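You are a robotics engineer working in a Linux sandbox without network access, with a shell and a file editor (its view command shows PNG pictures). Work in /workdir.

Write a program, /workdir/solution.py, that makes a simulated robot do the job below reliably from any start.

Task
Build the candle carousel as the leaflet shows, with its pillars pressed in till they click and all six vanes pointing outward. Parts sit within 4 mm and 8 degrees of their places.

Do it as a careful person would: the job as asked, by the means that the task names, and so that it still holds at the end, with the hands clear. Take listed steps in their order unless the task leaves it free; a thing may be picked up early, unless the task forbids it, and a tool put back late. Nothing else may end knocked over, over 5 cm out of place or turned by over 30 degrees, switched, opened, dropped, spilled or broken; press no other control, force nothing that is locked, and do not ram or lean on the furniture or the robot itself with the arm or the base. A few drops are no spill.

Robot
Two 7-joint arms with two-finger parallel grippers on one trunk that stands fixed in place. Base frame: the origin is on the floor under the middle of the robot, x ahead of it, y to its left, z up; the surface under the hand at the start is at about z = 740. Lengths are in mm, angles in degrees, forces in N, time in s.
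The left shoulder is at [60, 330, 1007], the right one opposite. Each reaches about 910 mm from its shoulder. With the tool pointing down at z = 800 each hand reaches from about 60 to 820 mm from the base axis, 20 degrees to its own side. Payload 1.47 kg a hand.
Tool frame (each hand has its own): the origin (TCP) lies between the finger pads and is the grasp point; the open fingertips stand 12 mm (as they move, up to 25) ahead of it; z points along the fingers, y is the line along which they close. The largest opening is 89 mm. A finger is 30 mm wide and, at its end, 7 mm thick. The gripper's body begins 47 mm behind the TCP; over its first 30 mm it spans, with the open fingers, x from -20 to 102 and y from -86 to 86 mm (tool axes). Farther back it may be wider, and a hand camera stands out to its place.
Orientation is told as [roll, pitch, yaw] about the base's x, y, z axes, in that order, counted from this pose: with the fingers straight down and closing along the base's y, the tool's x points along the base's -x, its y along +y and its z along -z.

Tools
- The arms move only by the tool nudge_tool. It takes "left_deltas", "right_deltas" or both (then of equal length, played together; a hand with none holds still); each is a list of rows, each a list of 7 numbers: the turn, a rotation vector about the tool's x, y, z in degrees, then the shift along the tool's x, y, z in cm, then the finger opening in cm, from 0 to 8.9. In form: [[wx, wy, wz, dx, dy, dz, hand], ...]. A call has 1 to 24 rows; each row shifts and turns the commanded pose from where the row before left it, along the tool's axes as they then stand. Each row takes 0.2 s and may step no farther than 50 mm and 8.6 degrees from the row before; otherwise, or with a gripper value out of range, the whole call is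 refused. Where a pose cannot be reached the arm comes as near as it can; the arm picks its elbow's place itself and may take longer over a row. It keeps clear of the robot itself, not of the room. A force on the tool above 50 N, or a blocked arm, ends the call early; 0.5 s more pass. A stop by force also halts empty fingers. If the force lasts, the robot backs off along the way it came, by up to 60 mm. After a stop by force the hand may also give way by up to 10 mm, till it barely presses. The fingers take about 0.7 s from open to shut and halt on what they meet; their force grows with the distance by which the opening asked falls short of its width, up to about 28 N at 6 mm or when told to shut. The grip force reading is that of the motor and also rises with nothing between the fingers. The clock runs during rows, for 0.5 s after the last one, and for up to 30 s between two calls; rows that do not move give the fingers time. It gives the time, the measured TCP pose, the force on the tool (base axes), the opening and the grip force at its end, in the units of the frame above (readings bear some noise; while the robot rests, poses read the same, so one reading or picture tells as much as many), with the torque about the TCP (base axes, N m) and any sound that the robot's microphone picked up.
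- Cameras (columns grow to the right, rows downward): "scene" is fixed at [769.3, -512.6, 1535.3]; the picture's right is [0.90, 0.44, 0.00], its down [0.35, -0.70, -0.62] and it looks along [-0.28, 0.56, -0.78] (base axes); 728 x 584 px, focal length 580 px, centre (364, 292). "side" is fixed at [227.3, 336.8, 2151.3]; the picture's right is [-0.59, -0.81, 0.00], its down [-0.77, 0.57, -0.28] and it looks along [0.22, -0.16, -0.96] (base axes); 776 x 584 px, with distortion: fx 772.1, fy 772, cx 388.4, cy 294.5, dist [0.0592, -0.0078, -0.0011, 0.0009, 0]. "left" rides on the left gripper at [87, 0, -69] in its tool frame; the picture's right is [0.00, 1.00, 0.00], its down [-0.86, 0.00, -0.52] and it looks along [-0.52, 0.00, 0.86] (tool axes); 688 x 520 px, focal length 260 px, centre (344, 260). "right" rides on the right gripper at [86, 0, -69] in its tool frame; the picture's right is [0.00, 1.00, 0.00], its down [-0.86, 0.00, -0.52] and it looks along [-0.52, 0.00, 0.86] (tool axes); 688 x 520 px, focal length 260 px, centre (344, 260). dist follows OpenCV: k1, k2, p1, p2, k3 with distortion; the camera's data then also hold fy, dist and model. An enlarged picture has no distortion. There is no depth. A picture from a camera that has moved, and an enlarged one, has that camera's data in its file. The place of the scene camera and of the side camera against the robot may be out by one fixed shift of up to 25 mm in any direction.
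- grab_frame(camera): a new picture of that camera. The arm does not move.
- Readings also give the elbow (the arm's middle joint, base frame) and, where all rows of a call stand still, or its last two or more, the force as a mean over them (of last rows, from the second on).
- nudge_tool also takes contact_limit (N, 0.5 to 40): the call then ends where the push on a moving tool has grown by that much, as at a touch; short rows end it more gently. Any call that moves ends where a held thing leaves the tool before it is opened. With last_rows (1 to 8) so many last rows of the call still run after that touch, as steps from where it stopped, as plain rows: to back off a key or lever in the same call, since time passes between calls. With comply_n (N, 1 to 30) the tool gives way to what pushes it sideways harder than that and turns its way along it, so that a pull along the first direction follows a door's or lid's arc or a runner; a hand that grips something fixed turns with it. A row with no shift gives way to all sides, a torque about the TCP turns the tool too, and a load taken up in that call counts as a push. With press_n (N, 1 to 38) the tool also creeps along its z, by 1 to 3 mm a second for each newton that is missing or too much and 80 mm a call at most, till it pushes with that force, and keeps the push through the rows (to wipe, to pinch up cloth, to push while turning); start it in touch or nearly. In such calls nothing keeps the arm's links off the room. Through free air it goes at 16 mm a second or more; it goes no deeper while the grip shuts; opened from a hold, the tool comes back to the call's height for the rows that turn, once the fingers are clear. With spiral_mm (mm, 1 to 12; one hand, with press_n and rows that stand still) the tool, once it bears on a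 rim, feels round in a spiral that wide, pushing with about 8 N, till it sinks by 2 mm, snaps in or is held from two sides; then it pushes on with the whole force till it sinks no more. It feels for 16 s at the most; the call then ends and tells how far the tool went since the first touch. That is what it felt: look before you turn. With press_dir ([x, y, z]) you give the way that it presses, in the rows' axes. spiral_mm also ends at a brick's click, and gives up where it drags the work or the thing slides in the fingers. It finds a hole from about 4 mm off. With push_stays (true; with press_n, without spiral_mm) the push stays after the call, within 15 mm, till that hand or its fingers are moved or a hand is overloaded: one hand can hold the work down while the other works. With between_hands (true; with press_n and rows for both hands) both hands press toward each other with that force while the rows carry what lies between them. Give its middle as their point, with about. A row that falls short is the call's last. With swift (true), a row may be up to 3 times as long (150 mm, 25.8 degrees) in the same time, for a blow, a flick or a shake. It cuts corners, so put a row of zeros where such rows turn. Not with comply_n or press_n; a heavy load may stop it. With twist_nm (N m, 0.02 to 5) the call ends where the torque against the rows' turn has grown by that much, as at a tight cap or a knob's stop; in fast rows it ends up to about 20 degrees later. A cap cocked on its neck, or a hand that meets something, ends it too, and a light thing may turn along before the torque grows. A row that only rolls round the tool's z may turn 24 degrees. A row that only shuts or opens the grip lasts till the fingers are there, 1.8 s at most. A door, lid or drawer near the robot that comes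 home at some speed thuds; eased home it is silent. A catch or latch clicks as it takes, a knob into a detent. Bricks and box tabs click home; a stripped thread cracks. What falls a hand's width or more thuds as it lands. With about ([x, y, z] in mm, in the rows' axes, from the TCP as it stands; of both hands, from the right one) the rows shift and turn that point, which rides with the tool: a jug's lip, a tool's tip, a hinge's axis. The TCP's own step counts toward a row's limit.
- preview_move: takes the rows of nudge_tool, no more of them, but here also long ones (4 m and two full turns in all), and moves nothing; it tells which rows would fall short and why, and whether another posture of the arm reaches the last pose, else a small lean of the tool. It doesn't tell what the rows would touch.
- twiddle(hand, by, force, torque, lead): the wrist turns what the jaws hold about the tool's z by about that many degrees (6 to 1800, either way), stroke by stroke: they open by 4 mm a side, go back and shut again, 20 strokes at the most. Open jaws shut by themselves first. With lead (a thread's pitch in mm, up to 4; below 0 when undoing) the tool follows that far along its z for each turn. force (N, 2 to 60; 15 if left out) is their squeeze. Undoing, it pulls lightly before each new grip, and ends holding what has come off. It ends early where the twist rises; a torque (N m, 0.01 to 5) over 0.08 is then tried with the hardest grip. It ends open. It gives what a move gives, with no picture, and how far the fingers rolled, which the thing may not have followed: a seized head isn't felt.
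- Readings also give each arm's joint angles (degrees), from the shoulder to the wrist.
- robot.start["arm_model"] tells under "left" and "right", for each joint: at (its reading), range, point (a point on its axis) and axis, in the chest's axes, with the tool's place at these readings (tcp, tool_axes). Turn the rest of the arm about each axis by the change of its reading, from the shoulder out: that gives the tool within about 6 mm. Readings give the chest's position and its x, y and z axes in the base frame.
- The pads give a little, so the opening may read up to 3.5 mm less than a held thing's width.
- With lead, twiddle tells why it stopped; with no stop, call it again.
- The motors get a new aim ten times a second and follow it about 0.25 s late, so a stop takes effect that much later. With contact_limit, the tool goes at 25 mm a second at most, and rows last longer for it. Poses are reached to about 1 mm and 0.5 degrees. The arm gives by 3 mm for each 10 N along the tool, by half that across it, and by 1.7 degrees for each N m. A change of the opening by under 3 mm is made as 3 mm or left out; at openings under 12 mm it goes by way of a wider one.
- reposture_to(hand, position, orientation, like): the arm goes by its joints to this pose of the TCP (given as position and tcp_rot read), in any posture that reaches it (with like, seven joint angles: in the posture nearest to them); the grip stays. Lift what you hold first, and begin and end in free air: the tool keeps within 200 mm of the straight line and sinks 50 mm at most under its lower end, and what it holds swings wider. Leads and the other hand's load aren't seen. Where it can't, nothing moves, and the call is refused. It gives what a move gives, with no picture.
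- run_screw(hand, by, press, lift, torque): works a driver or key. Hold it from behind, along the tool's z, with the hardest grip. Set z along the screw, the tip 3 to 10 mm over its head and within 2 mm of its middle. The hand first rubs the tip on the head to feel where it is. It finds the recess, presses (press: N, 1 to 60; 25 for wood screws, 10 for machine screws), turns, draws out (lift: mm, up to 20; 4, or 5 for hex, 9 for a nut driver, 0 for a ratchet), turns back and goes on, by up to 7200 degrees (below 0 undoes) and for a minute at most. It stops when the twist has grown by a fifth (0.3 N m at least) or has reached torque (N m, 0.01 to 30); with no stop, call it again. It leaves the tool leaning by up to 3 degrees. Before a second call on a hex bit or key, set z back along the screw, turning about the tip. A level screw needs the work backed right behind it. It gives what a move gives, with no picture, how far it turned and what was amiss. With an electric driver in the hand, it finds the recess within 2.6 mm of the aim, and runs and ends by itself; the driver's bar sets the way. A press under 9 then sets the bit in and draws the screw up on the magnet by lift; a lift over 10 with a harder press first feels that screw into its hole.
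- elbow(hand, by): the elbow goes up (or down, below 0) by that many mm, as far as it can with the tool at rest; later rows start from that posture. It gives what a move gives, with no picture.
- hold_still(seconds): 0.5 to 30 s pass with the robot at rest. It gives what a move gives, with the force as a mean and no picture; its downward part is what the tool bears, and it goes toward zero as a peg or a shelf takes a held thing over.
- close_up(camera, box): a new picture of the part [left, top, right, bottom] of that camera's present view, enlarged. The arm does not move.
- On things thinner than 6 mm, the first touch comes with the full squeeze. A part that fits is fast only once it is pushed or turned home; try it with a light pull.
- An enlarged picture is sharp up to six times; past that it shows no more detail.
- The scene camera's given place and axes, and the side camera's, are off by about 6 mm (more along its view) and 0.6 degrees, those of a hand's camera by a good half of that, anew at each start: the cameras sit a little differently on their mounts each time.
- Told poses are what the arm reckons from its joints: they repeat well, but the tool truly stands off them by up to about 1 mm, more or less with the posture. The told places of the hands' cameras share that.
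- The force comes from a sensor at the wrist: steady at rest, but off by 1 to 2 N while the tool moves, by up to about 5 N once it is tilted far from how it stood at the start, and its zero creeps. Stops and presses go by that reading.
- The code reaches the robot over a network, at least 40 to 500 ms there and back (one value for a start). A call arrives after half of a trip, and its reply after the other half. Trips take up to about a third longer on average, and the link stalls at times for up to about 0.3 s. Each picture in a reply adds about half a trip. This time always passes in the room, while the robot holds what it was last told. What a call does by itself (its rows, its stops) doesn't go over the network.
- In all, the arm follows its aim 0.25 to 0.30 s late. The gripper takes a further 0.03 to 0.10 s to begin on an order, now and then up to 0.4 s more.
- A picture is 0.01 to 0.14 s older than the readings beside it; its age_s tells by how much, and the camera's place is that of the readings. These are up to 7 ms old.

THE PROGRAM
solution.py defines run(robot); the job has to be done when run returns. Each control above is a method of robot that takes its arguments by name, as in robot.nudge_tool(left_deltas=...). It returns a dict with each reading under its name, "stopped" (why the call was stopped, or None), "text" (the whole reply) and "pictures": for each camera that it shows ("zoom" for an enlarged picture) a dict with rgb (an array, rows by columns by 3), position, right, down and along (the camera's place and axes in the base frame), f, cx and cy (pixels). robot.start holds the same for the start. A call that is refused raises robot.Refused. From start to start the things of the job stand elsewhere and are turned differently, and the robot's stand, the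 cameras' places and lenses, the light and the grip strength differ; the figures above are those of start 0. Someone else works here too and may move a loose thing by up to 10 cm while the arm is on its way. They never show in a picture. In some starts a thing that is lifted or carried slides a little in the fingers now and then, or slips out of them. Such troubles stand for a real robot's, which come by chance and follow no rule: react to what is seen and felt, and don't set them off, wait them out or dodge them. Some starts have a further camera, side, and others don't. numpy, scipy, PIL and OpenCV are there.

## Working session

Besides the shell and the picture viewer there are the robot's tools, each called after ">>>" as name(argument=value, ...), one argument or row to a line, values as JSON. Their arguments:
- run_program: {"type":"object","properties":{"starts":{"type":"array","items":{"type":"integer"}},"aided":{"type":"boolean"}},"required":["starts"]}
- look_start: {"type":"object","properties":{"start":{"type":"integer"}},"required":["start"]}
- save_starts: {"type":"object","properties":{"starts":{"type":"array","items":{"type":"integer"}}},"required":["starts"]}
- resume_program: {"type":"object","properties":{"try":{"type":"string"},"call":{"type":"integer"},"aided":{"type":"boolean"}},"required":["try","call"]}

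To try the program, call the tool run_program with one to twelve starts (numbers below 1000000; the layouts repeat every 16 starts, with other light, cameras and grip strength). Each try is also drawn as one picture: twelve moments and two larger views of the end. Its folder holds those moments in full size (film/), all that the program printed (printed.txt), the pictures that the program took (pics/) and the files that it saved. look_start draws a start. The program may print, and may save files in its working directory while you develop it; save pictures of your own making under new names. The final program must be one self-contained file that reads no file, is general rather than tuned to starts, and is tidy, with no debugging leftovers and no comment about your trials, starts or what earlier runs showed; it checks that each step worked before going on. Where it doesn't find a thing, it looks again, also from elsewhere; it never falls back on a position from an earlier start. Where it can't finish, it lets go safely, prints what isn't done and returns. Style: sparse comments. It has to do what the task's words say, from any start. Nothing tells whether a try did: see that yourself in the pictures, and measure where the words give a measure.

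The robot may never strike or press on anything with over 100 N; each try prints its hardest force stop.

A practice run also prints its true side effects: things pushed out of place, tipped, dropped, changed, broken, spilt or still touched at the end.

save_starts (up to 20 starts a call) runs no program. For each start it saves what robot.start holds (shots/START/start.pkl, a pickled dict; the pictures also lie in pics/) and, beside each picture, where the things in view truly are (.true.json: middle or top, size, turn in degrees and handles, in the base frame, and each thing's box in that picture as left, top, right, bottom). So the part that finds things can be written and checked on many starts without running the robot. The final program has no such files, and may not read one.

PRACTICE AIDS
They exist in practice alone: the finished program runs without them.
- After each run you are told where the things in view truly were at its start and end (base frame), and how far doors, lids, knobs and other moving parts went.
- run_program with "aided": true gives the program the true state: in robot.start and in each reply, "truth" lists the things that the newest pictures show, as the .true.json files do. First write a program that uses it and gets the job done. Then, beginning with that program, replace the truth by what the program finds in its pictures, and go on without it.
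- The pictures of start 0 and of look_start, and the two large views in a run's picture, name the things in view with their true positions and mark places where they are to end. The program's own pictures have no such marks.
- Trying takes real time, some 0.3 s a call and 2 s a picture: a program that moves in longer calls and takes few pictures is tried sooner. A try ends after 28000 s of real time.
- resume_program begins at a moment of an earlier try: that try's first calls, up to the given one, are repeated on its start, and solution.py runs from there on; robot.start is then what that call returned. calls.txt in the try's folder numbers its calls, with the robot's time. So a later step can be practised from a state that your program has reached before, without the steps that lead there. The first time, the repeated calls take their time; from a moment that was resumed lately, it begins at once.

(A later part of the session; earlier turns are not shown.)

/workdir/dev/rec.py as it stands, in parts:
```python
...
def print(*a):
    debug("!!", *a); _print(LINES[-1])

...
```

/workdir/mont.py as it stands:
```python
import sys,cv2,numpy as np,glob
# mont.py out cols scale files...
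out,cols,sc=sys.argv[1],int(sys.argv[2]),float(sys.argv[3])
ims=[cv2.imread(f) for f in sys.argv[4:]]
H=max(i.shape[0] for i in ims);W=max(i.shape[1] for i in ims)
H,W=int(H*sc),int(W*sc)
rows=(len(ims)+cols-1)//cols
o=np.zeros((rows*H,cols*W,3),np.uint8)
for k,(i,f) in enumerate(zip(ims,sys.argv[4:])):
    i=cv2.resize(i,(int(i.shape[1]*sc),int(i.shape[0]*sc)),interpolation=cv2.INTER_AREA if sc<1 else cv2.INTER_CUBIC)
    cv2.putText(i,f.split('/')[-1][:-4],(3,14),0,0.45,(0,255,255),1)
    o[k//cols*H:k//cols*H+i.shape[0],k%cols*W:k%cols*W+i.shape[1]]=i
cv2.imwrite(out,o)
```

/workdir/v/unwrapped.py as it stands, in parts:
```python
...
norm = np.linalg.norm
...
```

>>> run_program(
  starts=[90,91,92,93,94,95],
)

```text
start 90: the program ran to its end; ended at 1517 s after 682 calls; force stops 0; side effects: none; picture: runs/051_start90/film.png
truly, at the start (base frame, mm): carousel base middle [524.0, 11.0, 758.0], turned -99.0 degrees; green turntable middle [577.0, 236.0, 823.0], turned -97.0 degrees; red toadstool middle [405.0, 440.0, 772.0], turned -97.0 degrees; red toadstool middle [363.0, 424.0, 763.0], turned -106.0 degrees; red toadstool middle [317.0, 267.0, 763.0], turned -52.0 degrees; carousel top plate middle [574.0, 382.0, 777.0], turned -97.0 degrees; red fan hub middle [445.0, 219.0, 774.0], turned -94.0 degrees; fan vane middle [336.0, -151.0, 755.0], turned -53.0 degrees; fan vane middle [449.0, -415.0, 755.0], turned 110.0 degrees; fan vane middle [431.0, -204.0, 763.0], turned -92.0 degrees; fan vane middle [428.0, -319.0, 763.0], turned -92.0 degrees; fan vane middle [336.0, -290.0, 755.0], turned 13.0 degrees; fan vane middle [498.0, -321.0, 763.0], turned -92.0 degrees; thin red candle middle [465.0, 433.0, 779.0], turned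 -97.0 degrees; thin red candle middle [458.0, 376.0, 779.0], turned -97.0 degrees; thin red candle middle [381.0, 274.0, 779.0], turned -97.0 degrees
truly, at the end (base frame, mm): carousel base middle [524.0, 11.0, 758.0], turned -99.0 degrees; green turntable middle [524.0, 11.0, 827.0], turned -136.0 degrees; red toadstool middle [497.0, 4.0, 787.0], turned 2.0 degrees; red toadstool middle [531.0, 38.0, 788.0], turned -116.0 degrees; red toadstool middle [543.0, -9.0, 787.0], turned -49.0 degrees; carousel top plate middle [524.0, 11.0, 876.0], turned 81.0 degrees; red fan hub middle [523.0, 10.0, 913.0], turned -150.0 degrees; fan vane middle [467.0, -22.0, 912.0], turned -150.0 degrees; fan vane middle [523.0, 75.0, 912.0], turned 90.0 degrees; fan vane middle [579.0, 42.0, 912.0], turned 30.0 degrees; fan vane middle [523.0, -54.0, 912.0], turned -90.0 degrees; fan vane middle [579.0, -22.0, 912.0], turned -30.0 degrees; fan vane middle [468.0, 43.0, 912.0], turned 150.0 degrees; thin red candle middle [538.0, 98.0, 797.0], turned -30.0 degrees; thin red candle middle [510.0, -76.0, 797.0], turned 69.0 degrees; thin red candle middle [437.0, 25.0, 797.0], turned 86.0 degrees
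Setback: the hub is no longer where it was
The carousel is built.

start 91: the program ran to its end; ended at 1419 s after 674 calls; force stops 0; side effects: none; picture: runs/051_start91/film.png
truly, at the start (base frame, mm): carousel base middle [556.0, 105.0, 758.0], turned -92.0 degrees; green turntable middle [638.0, 355.0, 823.0], turned -81.0 degrees; red toadstool middle [416.0, 503.0, 772.0], turned -81.0 degrees; red toadstool middle [367.0, 438.0, 763.0], turned -120.0 degrees; red toadstool middle [435.0, 388.0, 772.0], turned -81.0 degrees; carousel top plate middle [595.0, 494.0, 777.0], turned -81.0 degrees; red fan hub middle [521.0, 346.0, 774.0], turned -81.0 degrees; fan vane middle [393.0, -37.0, 752.0], turned 7.0 degrees; fan vane middle [379.0, -236.0, 755.0], turned -57.0 degrees; fan vane middle [483.0, -131.0, 763.0], turned -94.0 degrees; fan vane middle [475.0, -246.0, 763.0], turned -94.0 degrees; fan vane middle [553.0, -136.0, 763.0], turned -94.0 degrees; fan vane middle [544.0, -251.0, 763.0], turned -94.0 degrees; thin red candle middle [476.0, 513.0, 779.0], turned -81.0 degrees; thin red candle middle [485.0, 455.0, 779.0], turned -81.0 degrees; thin red candle middle [440.0, 337.0, 779.0], turned -81.0 degrees
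truly, at the end (base frame, mm): carousel base middle [556.0, 105.0, 758.0], turned -92.0 degrees; green turntable middle [556.0, 105.0, 827.0], turned -107.0 degrees; red toadstool middle [550.0, 132.0, 788.0], turned 18.0 degrees; red toadstool middle [583.0, 97.0, 787.0], turned -165.0 degrees; red toadstool middle [536.0, 86.0, 787.0], turned 43.0 degrees; carousel top plate middle [557.0, 105.0, 876.0], turned -2.0 degrees; red fan hub middle [556.0, 105.0, 913.0], turned -31.0 degrees; fan vane middle [612.0, 136.0, 912.0], turned 29.0 degrees; fan vane middle [611.0, 72.0, 912.0], turned -31.0 degrees; fan vane middle [500.0, 73.0, 912.0], turned -151.0 degrees; fan vane middle [557.0, 169.0, 912.0], turned 89.0 degrees; fan vane middle [555.0, 40.0, 912.0], turned -91.0 degrees; fan vane middle [501.0, 137.0, 912.0], turned 149.0 degrees; thin red candle middle [560.0, 193.0, 797.0], turned 14.0 degrees; thin red candle middle [644.0, 101.0, 797.0], turned -26.0 degrees; thin red candle middle [552.0, 17.0, 797.0], turned -126.0 degrees
The carousel is built.

start 92: the program ran to its end; ended at 1385 s after 715 calls; force stops 0; side effects: none; picture: runs/051_start92/film.png
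truly, at the start (base frame, mm): carousel base middle [572.0, 120.0, 758.0], turned -103.0 degrees; green turntable middle [616.0, 350.0, 823.0], turned -88.0 degrees; red toadstool middle [489.0, 584.0, 750.0], turned 160.0 degrees; red toadstool middle [384.0, 615.0, 763.0], turned 41.0 degrees; red toadstool middle [377.0, 419.0, 763.0], turned 123.0 degrees; carousel top plate middle [589.0, 493.0, 777.0], turned -88.0 degrees; red fan hub middle [498.0, 355.0, 774.0], turned -88.0 degrees; fan vane middle [384.0, -157.0, 763.0], turned -81.0 degrees; fan vane middle [402.0, -270.0, 763.0], turned -81.0 degrees; fan vane middle [519.0, -51.0, 752.0], turned -15.0 degrees; fan vane middle [471.0, -259.0, 763.0], turned -81.0 degrees; fan vane middle [522.0, -135.0, 763.0], turned -81.0 degrees; fan vane middle [604.0, -347.0, 752.0], turned 158.0 degrees; thin red candle middle [473.0, 526.0, 779.0], turned -88.0 degrees; thin red candle middle [475.0, 468.0, 779.0], turned -88.0 degrees; thin red candle middle [416.0, 356.0, 779.0], turned -88.0 degrees
truly, at the end (base frame, mm): carousel base middle [572.0, 120.0, 758.0], turned -103.0 degrees; green turntable middle [572.0, 120.0, 827.0], turned 24.0 degrees; red toadstool middle [556.0, 97.0, 787.0], turned 67.0 degrees; red toadstool middle [560.0, 145.0, 787.0], turned -146.0 degrees; red toadstool middle [600.0, 117.0, 787.0], turned 91.0 degrees; carousel top plate middle [572.0, 120.0, 876.0], turned -103.0 degrees; red fan hub middle [572.0, 119.0, 913.0], turned -164.0 degrees; fan vane middle [526.0, 164.0, 912.0], turned 136.0 degrees; fan vane middle [634.0, 137.0, 912.0], turned 16.0 degrees; fan vane middle [588.0, 182.0, 912.0], turned 76.0 degrees; fan vane middle [510.0, 102.0, 912.0],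 turned -164.0 degrees; fan vane middle [618.0, 75.0, 912.0], turned -44.0 degrees; fan vane middle [556.0, 57.0, 912.0], turned -104.0 degrees; thin red candle middle [658.0, 100.0, 797.0], turned -86.0 degrees; thin red candle middle [552.0, 34.0, 797.0], turned 104.0 degrees; thin red candle middle [486.0, 139.0, 797.0], turned 104.0 degrees
Setback: the toadstool has to be grasped in another way
Setback: the toadstool is no longer where it was
The carousel is built.

start 93: the program ran to its end; ended at 1370 s after 652 calls; force stops 0; side effects: none; picture: runs/051_start93/film.png
truly, at the start (base frame, mm): carousel base middle [650.0, 99.0, 758.0], turned -91.0 degrees; green turntable middle [716.0, 324.0, 823.0], turned -90.0 degrees; red toadstool middle [541.0, 569.0, 763.0], turned -104.0 degrees; red toadstool middle [522.0, 449.0, 772.0], turned -90.0 degrees; red toadstool middle [467.0, 534.0, 763.0], turned -139.0 degrees; carousel top plate middle [697.0, 468.0, 777.0], turned -90.0 degrees; red fan hub middle [598.0, 304.0, 774.0], turned -23.0 degrees; fan vane middle [487.0, -69.0, 755.0], turned 21.0 degrees; fan vane middle [527.0, -286.0, 755.0], turned 75.0 degrees; fan vane middle [647.0, -323.0, 752.0], turned 152.0 degrees; fan vane middle [594.0, -215.0, 763.0], turned -88.0 degrees; fan vane middle [660.0, -97.0, 763.0], turned -88.0 degrees; fan vane middle [664.0, -212.0, 763.0], turned -88.0 degrees; thin red candle middle [583.0, 507.0, 779.0], turned -90.0 degrees; thin red candle middle [582.0, 449.0, 779.0], turned -90.0 degrees; thin red candle middle [517.0, 339.0, 779.0], turned -90.0 degrees
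truly, at the end (base frame, mm): carousel base middle [650.0, 99.0, 758.0], turned -91.0 degrees; green turntable middle [650.0, 99.0, 827.0], turned 109.0 degrees; red toadstool middle [623.0, 90.0, 787.0], turned -36.0 degrees; red toadstool middle [655.0, 126.0, 787.0], turned 103.0 degrees; red toadstool middle [671.0, 81.0, 787.0], turned -1.0 degrees; carousel top plate middle [649.0, 98.0, 876.0], turned 179.0 degrees; red fan hub middle [650.0, 99.0, 913.0], turned 108.0 degrees; fan vane middle [587.0, 112.0, 912.0], turned 168.0 degrees; fan vane middle [670.0, 38.0, 912.0], turned -72.0 degrees; fan vane middle [713.0, 86.0, 912.0], turned -12.0 degrees; fan vane middle [693.0, 147.0, 912.0], turned 48.0 degrees; fan vane middle [630.0, 160.0, 912.0], turned 108.0 degrees; fan vane middle [607.0, 51.0, 912.0], turned -132.0 degrees; thin red candle middle [648.0, 10.0, 797.0], turned -97.0 degrees; thin red candle middle [651.0, 187.0, 797.0], turned -25.0 degrees; thin red candle middle [738.0, 97.0, 797.0], turned -165.0 degrees
The carousel is built.

start 94: the program ran to its end; ended at 1401 s after 688 calls; force stops 0; side effects: none; picture: runs/051_start94/film.png
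truly, at the start (base frame, mm): carousel base middle [570.0, 144.0, 758.0], turned -81.0 degrees; green turntable middle [632.0, 366.0, 823.0], turned -93.0 degrees; red toadstool middle [402.0, 482.0, 763.0], turned 179.0 degrees; red toadstool middle [413.0, 679.0, 750.0], turned -162.0 degrees; red toadstool middle [508.0, 619.0, 763.0], turned -11.0 degrees; carousel top plate middle [618.0, 510.0, 777.0], turned -93.0 degrees; red fan hub middle [515.0, 381.0, 774.0], turned -93.0 degrees; fan vane middle [375.0, -105.0, 752.0], turned 57.0 degrees; fan vane middle [405.0, -210.0, 763.0], turned -102.0 degrees; fan vane middle [497.0, -112.0, 763.0], turned -102.0 degrees; fan vane middle [474.0, -224.0, 763.0], turned -102.0 degrees; fan vane middle [566.0, -126.0, 763.0], turned -102.0 degrees; fan vane middle [542.0, -239.0, 763.0], turned -102.0 degrees; thin red candle middle [505.0, 554.0, 779.0], turned -93.0 degrees; thin red candle middle [502.0, 496.0, 779.0], turned -93.0 degrees; thin red candle middle [434.0, 389.0, 779.0], turned -93.0 degrees
truly, at the end (base frame, mm): carousel base middle [571.0, 144.0, 758.0], turned -81.0 degrees; green turntable middle [571.0, 144.0, 827.0], turned 86.0 degrees; red toadstool middle [583.0, 119.0, 787.0], turned 137.0 degrees; red toadstool middle [586.0, 167.0, 787.0], turned 156.0 degrees; red toadstool middle [543.0, 146.0, 787.0], turned -124.0 degrees; carousel top plate middle [571.0, 145.0, 876.0], turned -171.0 degrees; red fan hub middle [570.0, 144.0, 913.0], turned -104.0 degrees; fan vane middle [508.0, 126.0, 912.0], turned -164.0 degrees; fan vane middle [632.0, 161.0, 912.0], turned 16.0 degrees; fan vane middle [617.0, 99.0, 912.0], turned -44.0 degrees; fan vane middle [555.0, 81.0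, 912.0], turned -104.0 degrees; fan vane middle [524.0, 188.0, 912.0], turned 136.0 degrees; fan vane middle [585.0, 206.0, 912.0], turned 76.0 degrees; thin red candle middle [558.0, 231.0, 797.0], turned 25.0 degrees; thin red candle middle [658.0, 157.0, 797.0], turned -34.0 degrees; thin red candle middle [584.0, 57.0, 797.0], turned 149.0 degrees
Setback: the toadstool has swung in the fingers
Setback: the toadstool has swung in the fingers
The carousel is built.

start 95: the program ran to its end; ended at 1345 s after 658 calls; force stops 0; side effects: none; picture: runs/051_start95/film.png
truly, at the start (base frame, mm): carousel base middle [646.0, 200.0, 758.0], turned -86.0 degrees; green turntable middle [737.0, 398.0, 823.0], turned -91.0 degrees; red toadstool middle [547.0, 585.0, 772.0], turned -91.0 degrees; red toadstool middle [472.0, 500.0, 763.0], turned 138.0 degrees; red toadstool middle [471.0, 376.0, 763.0], turned 124.0 degrees; carousel top plate middle [721.0, 542.0, 777.0], turned -91.0 degrees; red fan hub middle [620.0, 411.0, 774.0], turned -91.0 degrees; fan vane middle [534.0, -27.0, 763.0], turned -99.0 degrees; fan vane middle [515.0, -140.0, 763.0], turned -99.0 degrees; fan vane middle [603.0, -38.0, 763.0], turned -99.0 degrees; fan vane middle [584.0, -152.0, 763.0], turned -99.0 degrees; fan vane middle [672.0, -50.0, 763.0], turned -99.0 degrees; fan vane middle [653.0, -163.0, 763.0], turned -99.0 degrees; thin red candle middle [607.0, 583.0, 779.0], turned -91.0 degrees; thin red candle middle [605.0, 525.0, 779.0], turned -91.0 degrees; thin red candle middle [538.0, 417.0, 779.0], turned -91.0 degrees
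truly, at the end (base frame, mm): carousel base middle [647.0, 200.0, 758.0], turned -86.0 degrees; green turntable middle [647.0, 199.0, 827.0], turned -121.0 degrees; red toadstool middle [647.0, 227.0, 787.0], turned -123.0 degrees; red toadstool middle [671.0, 185.0, 787.0], turned -52.0 degrees; red toadstool middle [622.0, 186.0, 787.0], turned -59.0 degrees; carousel top plate middle [646.0, 199.0, 876.0], turned 94.0 degrees; red fan hub middle [647.0, 199.0, 913.0], turned -76.0 degrees; fan vane middle [585.0, 217.0, 912.0], turned 164.0 degrees; fan vane middle [709.0, 181.0, 912.0], turned -16.0 degrees; fan vane middle [662.0, 136.0, 912.0], turned -76.0 degrees; fan vane middle [632.0, 261.0, 912.0], turned 104.0 degrees; fan vane middle [693.0, 243.0, 912.0], turned 44.0 degrees; fan vane middle [601.0, 154.0, 912.0], turned -136.0 degrees; thin red candle middle [559.0, 194.0, 797.0], turned -11.0 degrees; thin red candle middle [641.0, 288.0, 797.0], turned -114.0 degrees; thin red candle middle [734.0, 206.0, 797.0], turned -106.0 degrees
The carousel is built.
```

```bash
cd /workdir && cmp solution.py keep/final_050.py && echo same && ls runs/051_start90 runs/051_start90/film && python3 mont.py v/a.png 3 0.7 runs/051_start*/film/11_*.png && for d in runs/050_start* runs/051_start*; do echo "== $d"; cat $d/printed.txt; done
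```

```text
same
runs/051_start90:
calls.txt
film
film.png
pics
printed.txt
solution.py

runs/051_start90/film:
00_0s.png
01_38s.png
02_88s.png
03_134s.png
04_216s.png
05_370s.png
06_512s.png
07_787s.png
08_921s.png
09_1079s.png
10_1334s.png
11_1517s.png
== runs/050_start84
Setback: the toadstool has to be grasped in another way
Setback: the hub is no longer where it was
The carousel is built.
== runs/050_start85
Setback: the turntable has swung in the fingers
The carousel is built.
== runs/050_start86
Setback: the vane slipped out of the fingers
Setback: the vane slipped out of the fingers
The carousel is built.
== runs/050_start87
The carousel is built.
== runs/050_start88
The carousel is built.
== runs/050_start89
Setback: the toadstool has to be grasped in another way
The carousel is built.
== runs/051_start90
Setback: the hub is no longer where it was
The carousel is built.
== runs/051_start91
The carousel is built.
== runs/051_start92
Setback: the toadstool has to be grasped in another way
Setback: the toadstool is no longer where it was
The carousel is built.
== runs/051_start93
The carousel is built.
== runs/051_start94
Setback: the toadstool has swung in the fingers
Setback: the toadstool has swung in the fingers
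The carousel is built.
== runs/051_start95
The carousel is built.
```

View /workdir/v/a.png

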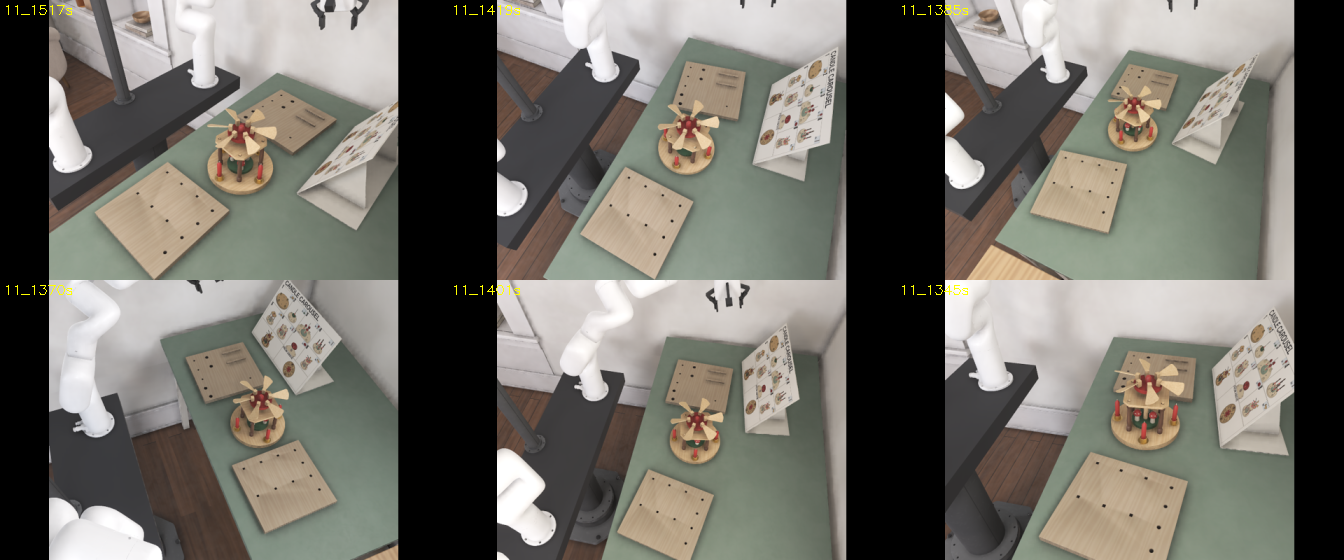

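```bash
cd /workdir && head -5 runs/051_start90/calls.txt; for d in runs/050_start* runs/051_start*; do echo "$d same=$(cmp -s $d/solution.py solution.py && echo y || echo n) clicks=$(grep -ci click $d/calls.txt) thuds=$(grep -ci thud $d/calls.txt)"; done; grep -n "#" solution.py | head -40; grep -n "click" solution.py; grep -n "print(" solution.py; grep -n "^import\|^from" solution.py
```

```text
1 0.4 s preview_move
2 1.9 s nudge_tool
3 2.9 s nudge_tool
4 4.2 s hold_still
5 4.5 s grab_frame
runs/050_start84 same=y clicks=0 thuds=0
runs/050_start85 same=y clicks=0 thuds=0
runs/050_start86 same=y clicks=0 thuds=0
runs/050_start87 same=y clicks=0 thuds=0
runs/050_start88 same=y clicks=0 thuds=0
runs/050_start89 same=y clicks=0 thuds=0
runs/051_start90 same=y clicks=0 thuds=0
runs/051_start91 same=y clicks=0 thuds=0
runs/051_start92 same=y clicks=0 thuds=0
runs/051_start93 same=y clicks=0 thuds=0
runs/051_start94 same=y clicks=0 thuds=0
runs/051_start95 same=y clicks=0 thuds=0
32:# ---------------------------------------------------------------- geometry
151:# ---------------------------------------------------------------- the parts, as unions of convex pieces
346:# ---------------------------------------------------------------- the gripper and the arm's kinematics
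474:# ---------------------------------------------------------------- what stands where
557:# ---------------------------------------------------------------- moving an arm
783:# ---------------------------------------------------------------- pictures
952:# ---------------------------------------------------------------- fitting shapes to the edges in pictures
1033:        # The seventh unknown lets all outlines seem a little too wide or too narrow.
1186:# ---------------------------------------------------------------- searching pictures for things
1266:                # The shadows of what stands on the base make the rest of it seem pale.
1340:            # Only a part that stands upright can reach down into a hole.
1378:            # Where a part in shadow shows little colour, its edges decide.
1391:# ---------------------------------------------------------------- choosing grasps
1772:# ---------------------------------------------------------------- the leaflet's steps
1774:# A shape, the shape that it sits on, its seats there, how far it goes down from the first touch, and how high it may
1775:# stop and still count as in. A rotor tips under a peg that lands beside the hole, which leaves less slack.
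1787:# After these steps, all parts of these shapes are looked over once more.
1791:# ---------------------------------------------------------------- keeping the picture of the table up to date
2002:# ---------------------------------------------------------------- putting a part in
2114:# ---------------------------------------------------------------- the job
2123:        # The last two come of reckoning with pictures or choices that turn out to be empty.
2156:            # Failing all else, the part is picked up anyhow and set down where there is room.
2196:        # A pause just short of the part lets the pads meet it softly.
2315:        # One that stands at its full depth under the hardest push twice over has clicked already.
483:        self.parent, self.seat, self.hand, self.quality, self.clicked = None, None, None, 0.0, False
566:        self.other, self.held, self.grasp, self.hold, self.clicks = None, None, None, None, 0
587:        self.clicks += any(word in str(reply.get("heard")) for word in ("snap", "click"))
2292:        part, clicks = arm.held, arm.clicks
2295:        part.parent, part.seat, part.clicked = parent, seat, arm.clicks > clicks
2301:        """Presses on the top of a pillar with shut fingers till it clicks."""
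2308:        tool, clicks = shifted(tool, apply(pillar.pose, PILLAR.top) - top), arm.clicks
2311:            if touched and arm.clicks == clicks:
2315:        # One that stands at its full depth under the hardest push twice over has clicked already.
2316:        pillar.clicked = arm.clicks > clicks or bottomed and self.setbacks > 0
2317:        if not pillar.clicked:
2319:            raise Setback("a pillar did not click")
2321:    def unclicked(self, step):
2322:        return [t for t in self.world.all(PILLAR) if step.shape is PILLAR and t.parent and not t.clicked]
2325:        return [step for step in STEPS if self.free_seats(step) or self.unclicked(step) or step.shape in self.reviews]
2350:        elif self.unclicked(step):
2351:            self.press(self.unclicked(step)[0])
2392:            counts = len(self.free_seats(step)), len(self.unclicked(step))
2393:            print("Not done: %s (%d not in place, %d not clicked)" % (step.shape.name, *counts))
2358:        print("Setback:", trouble)
2390:                    print("Setback:", trouble)
2393:            print("Not done: %s (%d not in place, %d not clicked)" % (step.shape.name, *counts))
2395:            print("The carousel is built.")
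5:from collections import namedtuple
6:from functools import cache, lru_cache
7:from itertools import chain
9:import cv2
10:import numpy as np
11:from scipy.optimize import least_squares
12:from scipy.spatial import ConvexHull
13:from scipy.spatial.transform import Rotation
```

```bash
cd /workdir && sed -n 2286,2403p solution.py; for d in runs/051_start*; do ls $d/pics | grep png | tail -3 | tr '\n' ' '; echo; done; python3 -c "
from PIL import Image
print(Image.open('runs/051_start90/film.png').size)"
```

```text
            if own.seat is None:
                self.set_down(arm)
                raise Setback("the %s has to be grasped in another way" % step.shape.name)
            return self.insert(arm, parent, own.seat)

    def insert(self, arm, parent, seat):
        part, clicks = arm.held, arm.clicks
        arm.other.park()
        Insertion(arm, self.eyes, parent, seat).run()
        part.parent, part.seat, part.clicked = parent, seat, arm.clicks > clicks
        self.let_go(arm)
        self.world.arrange(parent)
        self.eyes.confirm([part], [self.eyes.snap(arm, part, parent)])

    def press(self, pillar):
        """Presses on the top of a pillar with shut fingers till it clicks."""
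        top = apply(pillar.pose, PILLAR.top)
        arm, tool = pressing(self.arms, pillar, top)
        arm.other.park()
        arm.opening = 0.0
        arm.travel(shifted(tool, 25 * Z))
        self.eyes.expect_carousel(arm, [self.eyes.snap(arm, *self.world.family(self.eyes.base))])
        tool, clicks = shifted(tool, apply(pillar.pose, PILLAR.top) - top), arm.clicks
        touched = arm.glide(shifted(tool, 9 * Z), shifted(tool, -7 * Z), step=(4, 1), contact_limit=3.0)["stopped"]
        for push in (22.0, 38.0):
            if touched and arm.clicks == clicks:
                arm.nudge(arm.rows(np.array([arm.tool] * 9)), press_n=push, press_dir=(-arm.tool[2, :3]).tolist())
        bottomed = touched and arm.force[2] > 33 and arm.tool[2, 3] < tool[2, 3] + 2
        arm.glide(shifted(arm.tool, 35 * Z), step=8)
        # One that stands at its full depth under the hardest push twice over has clicked already.
        pillar.clicked = arm.clicks > clicks or bottomed and self.setbacks > 0
        if not pillar.clicked:
            self.eyes.confirm([pillar], [self.eyes.snap(arm, pillar, self.eyes.base)])
            raise Setback("a pillar did not click")

    def unclicked(self, step):
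        return [t for t in self.world.all(PILLAR) if step.shape is PILLAR and t.parent and not t.clicked]

    def pending(self):
        return [step for step in STEPS if self.free_seats(step) or self.unclicked(step) or step.shape in self.reviews]

    def advance(self, step):
        """Does the next thing that the step still needs."""
        world, eyes, holder = self.world, self.eyes, next((arm for arm in self.arms if arm.held), None)
        if not eyes.ready:
            eyes.survey(25.0 * (self.setbacks % 3))
        elif holder and self.setbacks % 4 == 3:
            self.set_down(holder)
            raise Setback("the %s is to be grasped afresh" % step.shape.name)
        elif holder:
            self.deliver(step, None)
        elif self.free_seats(step):
            if self.last_seen is not None:
                near, self.last_seen = self.last_seen, None
                eyes.hunt(step.shape, near)
            if self.setbacks == 5:
                eyes.survey(25.0)
            if not self.loose(step.shape):
                eyes.hunt(step.shape)
            if not self.loose(step.shape):
                raise Setback("a %s was not found" % step.shape.name)
            part, route = self.plan(step)
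            self.pick(part, route.first)
            self.deliver(step, route.seat)
        elif self.unclicked(step):
            self.press(self.unclicked(step)[0])
        else:
            eyes.confirm(world.all(*self.reviews[step.shape]), eyes.views(eyes.base.middle + 70 * Z, 330, 130, 3))
            del self.reviews[step.shape]

    def note(self, trouble):
        """Forgets what a setback has shown to be wrong, and steers later tries away from where it came about."""
        print("Setback:", trouble)
        self.setbacks += 1
        for arm in self.arms:
            arm.troubles.append(arm.tool)
        if isinstance(trouble, Missing):
            self.last_seen = trouble.part.middle
            self.world.things = [t for t in self.world.things if t not in self.world.family(trouble.part)]

    def build(self):
        for _ in range(70):
            if not self.pending() or self.setbacks > 9:
                break
            try:
                self.advance(self.pending()[0])
            except self.mishaps as trouble:
                self.note(trouble)
            else:
                self.setbacks = 0
                for arm in self.arms:
                    arm.troubles = []

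    def finish(self):
        """Sets down what is still held, takes the hands clear and says how the job stands."""
        for arm in sorted(self.arms, key=lambda arm: not arm.held):
            for attempt in range(4):
                try:
                    if arm.held and attempt < 2:
                        self.set_down(arm)
                    elif arm.held:
                        self.lower(arm, apply(arm.held.pose, arm.held.shape.corners)[:, 2].min() - self.world.table)
                    arm.park()
                except self.mishaps as trouble:
                    print("Setback:", trouble)
        for step in self.pending():
            counts = len(self.free_seats(step)), len(self.unclicked(step))
            print("Not done: %s (%d not in place, %d not clicked)" % (step.shape.name, *counts))
        if not self.pending():
            print("The carousel is built.")


def run(robot):
    job = Job(robot)
    try:
        job.build()
    finally:
        job.finish()
731_zoom.png 735_zoom.png 739_zoom.png 
722_zoom.png 726_zoom.png 730_zoom.png 
761_zoom.png 765_zoom.png 769_zoom.png 
698_zoom.png 702_zoom.png 707_zoom.png 
737_zoom.png 741_zoom.png 745_zoom.png 
702_zoom.png 706_zoom.png 711_zoom.png 
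(1280, 1000)
```

View /workdir/runs/051_start94/film.png

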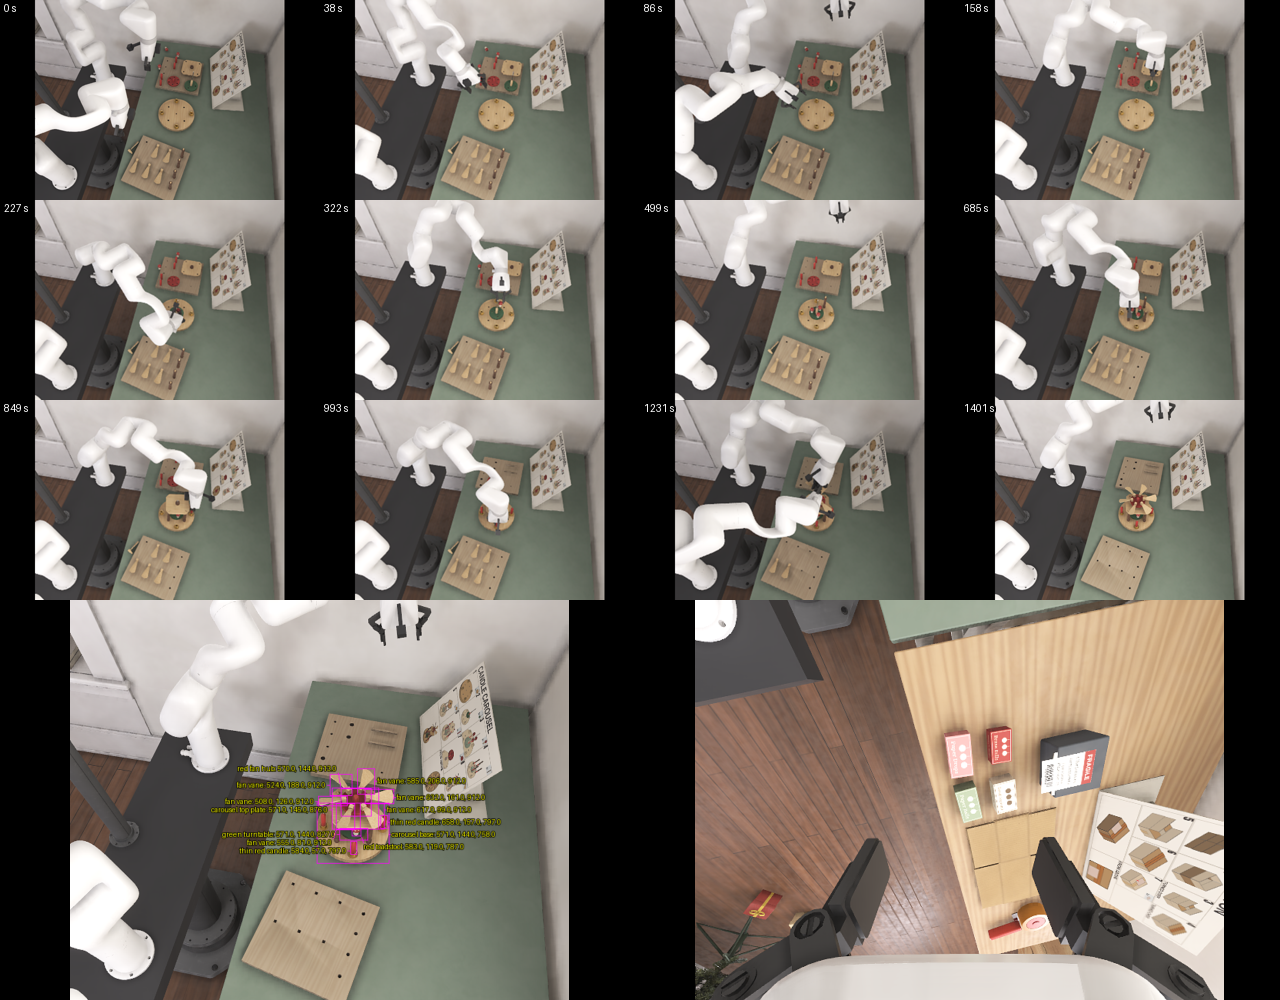

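```bash
cd /workdir && f=""; for d in runs/051_start*; do for p in $(ls $d/pics | grep png | tail -3); do f="$f $d/pics/$p"; done; done; python3 mont.py v/b.png 6 0.48 $f
python3 - <<'E'
import numpy as np
R={
90:((524,11),[(497,4),(531,38),(543,-9)],[(467,-22,-150),(523,75,90),(579,42,30),(523,-54,-90),(579,-22,-30),(468,43,150)],[(538,98),(510,-76),(437,25)],[(524,11),(524,11),(523,10)]),
91:((556,105),[(550,132),(583,97),(536,86)],[(612,136,29),(611,72,-31),(500,73,-151),(557,169,89),(555,40,-91),(501,137,149)],[(560,193),(644,101),(552,17)],[(556,105),(557,105),(556,105)]),
92:((572,120),[(556,97),(560,145),(600,117)],[(526,164,136),(634,137,16),(588,182,76),(510,102,-164),(618,75,-44),(556,57,-104)],[(658,100),(552,34),(486,139)],[(572,120),(572,120),(572,119)]),
93:((650,99),[(623,90),(655,126),(671,81)],[(587,112,168),(670,38,-72),(713,86,-12),(693,147,48),(630,160,108),(607,51,-132)],[(648,10),(651,187),(738,97)],[(650,99),(649,98),(650,99)]),
94:((571,144),[(583,119),(586,167),(543,146)],[(508,126,-164),(632,161,16),(617,99,-44),(555,81,-104),(524,188,136),(585,206,76)],[(558,231),(658,157),(584,57)],[(571,144),(571,145),(570,144)]),
95:((647,200),[(647,227),(671,185),(622,186)],[(585,217,164),(709,181,-16),(662,136,-76),(632,261,104),(693,243,44),(601,154,-136)],[(559,194),(641,288),(734,206)],[(647,199),(646,199),(647,199)])}
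for s,(c,t,v,k,m) in R.items():
    c=np.array(c);r=lambda a:np.linalg.norm(np.array(a)[:,:2]-c,axis=1)
    v=np.array(v);d=v[:,:2]-c
    a=(np.degrees(np.arctan2(d[:,1],d[:,0]))-v[:,2]+180)%360-180
    print(s,'axis off',r(m).max().round(1),'toadstool r',r(t).round(1),'candle r',r(k).round(1),'vane r',r(v).min().round(1),r(v).max().round(1),'vane heading off',abs(a).max().round(1))
E
```

```text
90 axis off 1.4 toadstool r [27.9 27.9 27.6] candle r [88.1 88.1 88.1] vane r 63.1 65.9 vane heading off 1.0
91 axis off 1.0 toadstool r [27.7 28.2 27.6] candle r [88.1 88.1 88.1] vane r 63.6 65.0 vane heading off 0.8
92 axis off 1.0 toadstool r [28.  27.7 28.2] candle r [88.3 88.3 88.1] vane r 63.7 65.0 vane heading off 0.7
93 axis off 1.4 toadstool r [28.5 27.5 27.7] candle r [89. 88. 88.] vane r 64.2 64.4 vane heading off 0.3
94 axis off 1.0 toadstool r [27.7 27.5 28.1] candle r [88. 88. 88.] vane r 63.3 65.5 vane heading off 1.3
95 axis off 1.4 toadstool r [27.  28.3 28.7] candle r [88.2 88.2 87.2] vane r 62.8 65.7 vane heading off 1.0
```

View /workdir/v/b.png

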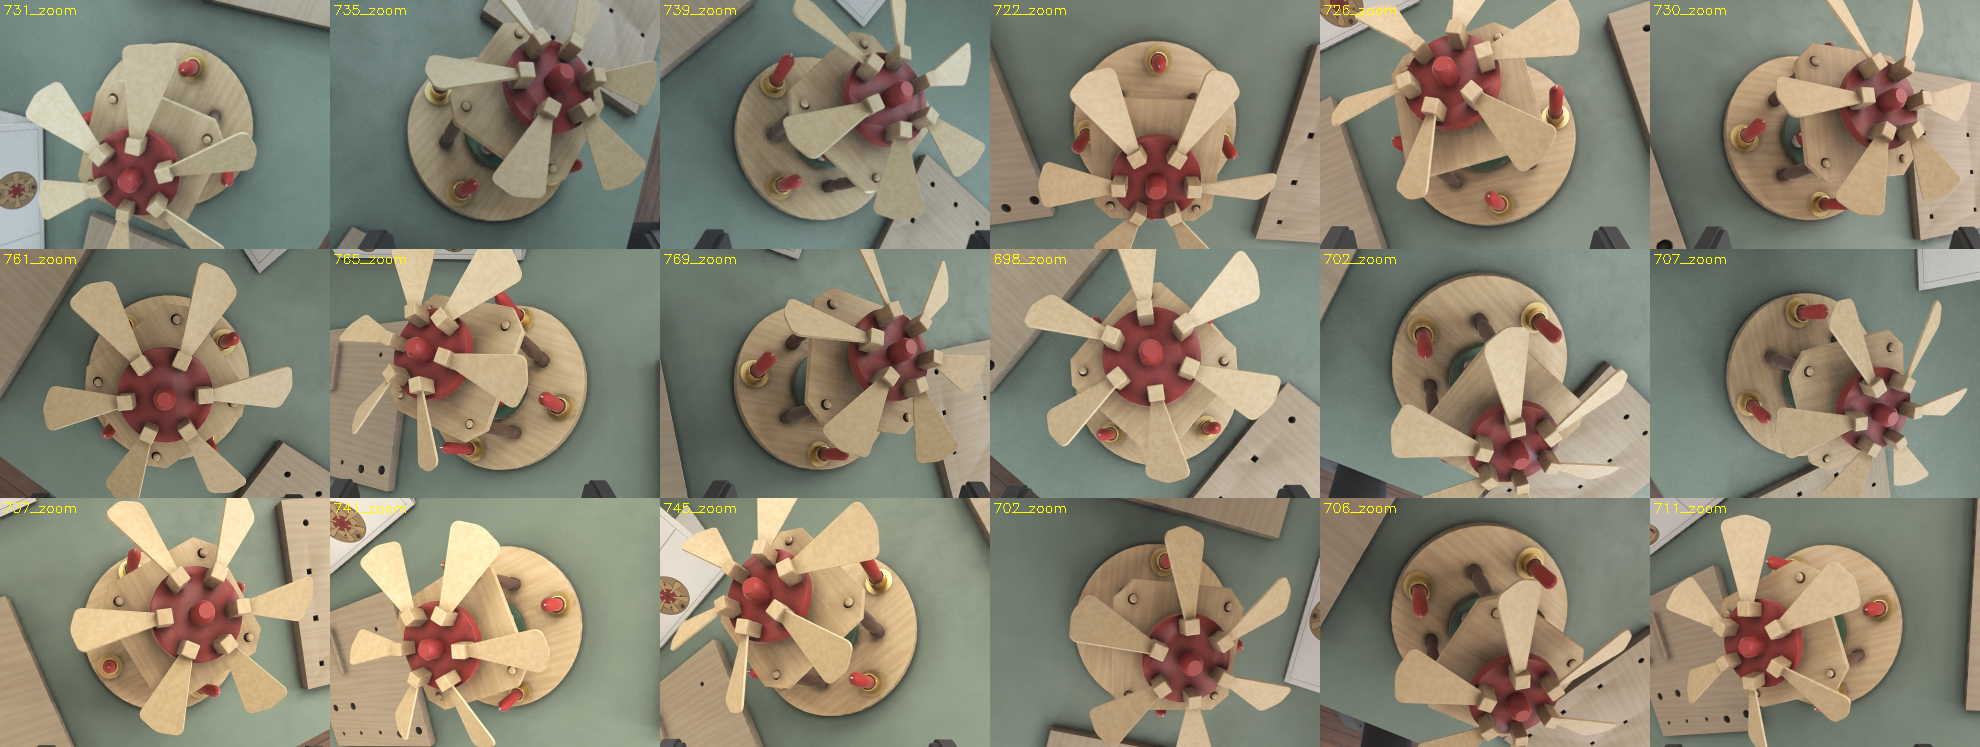

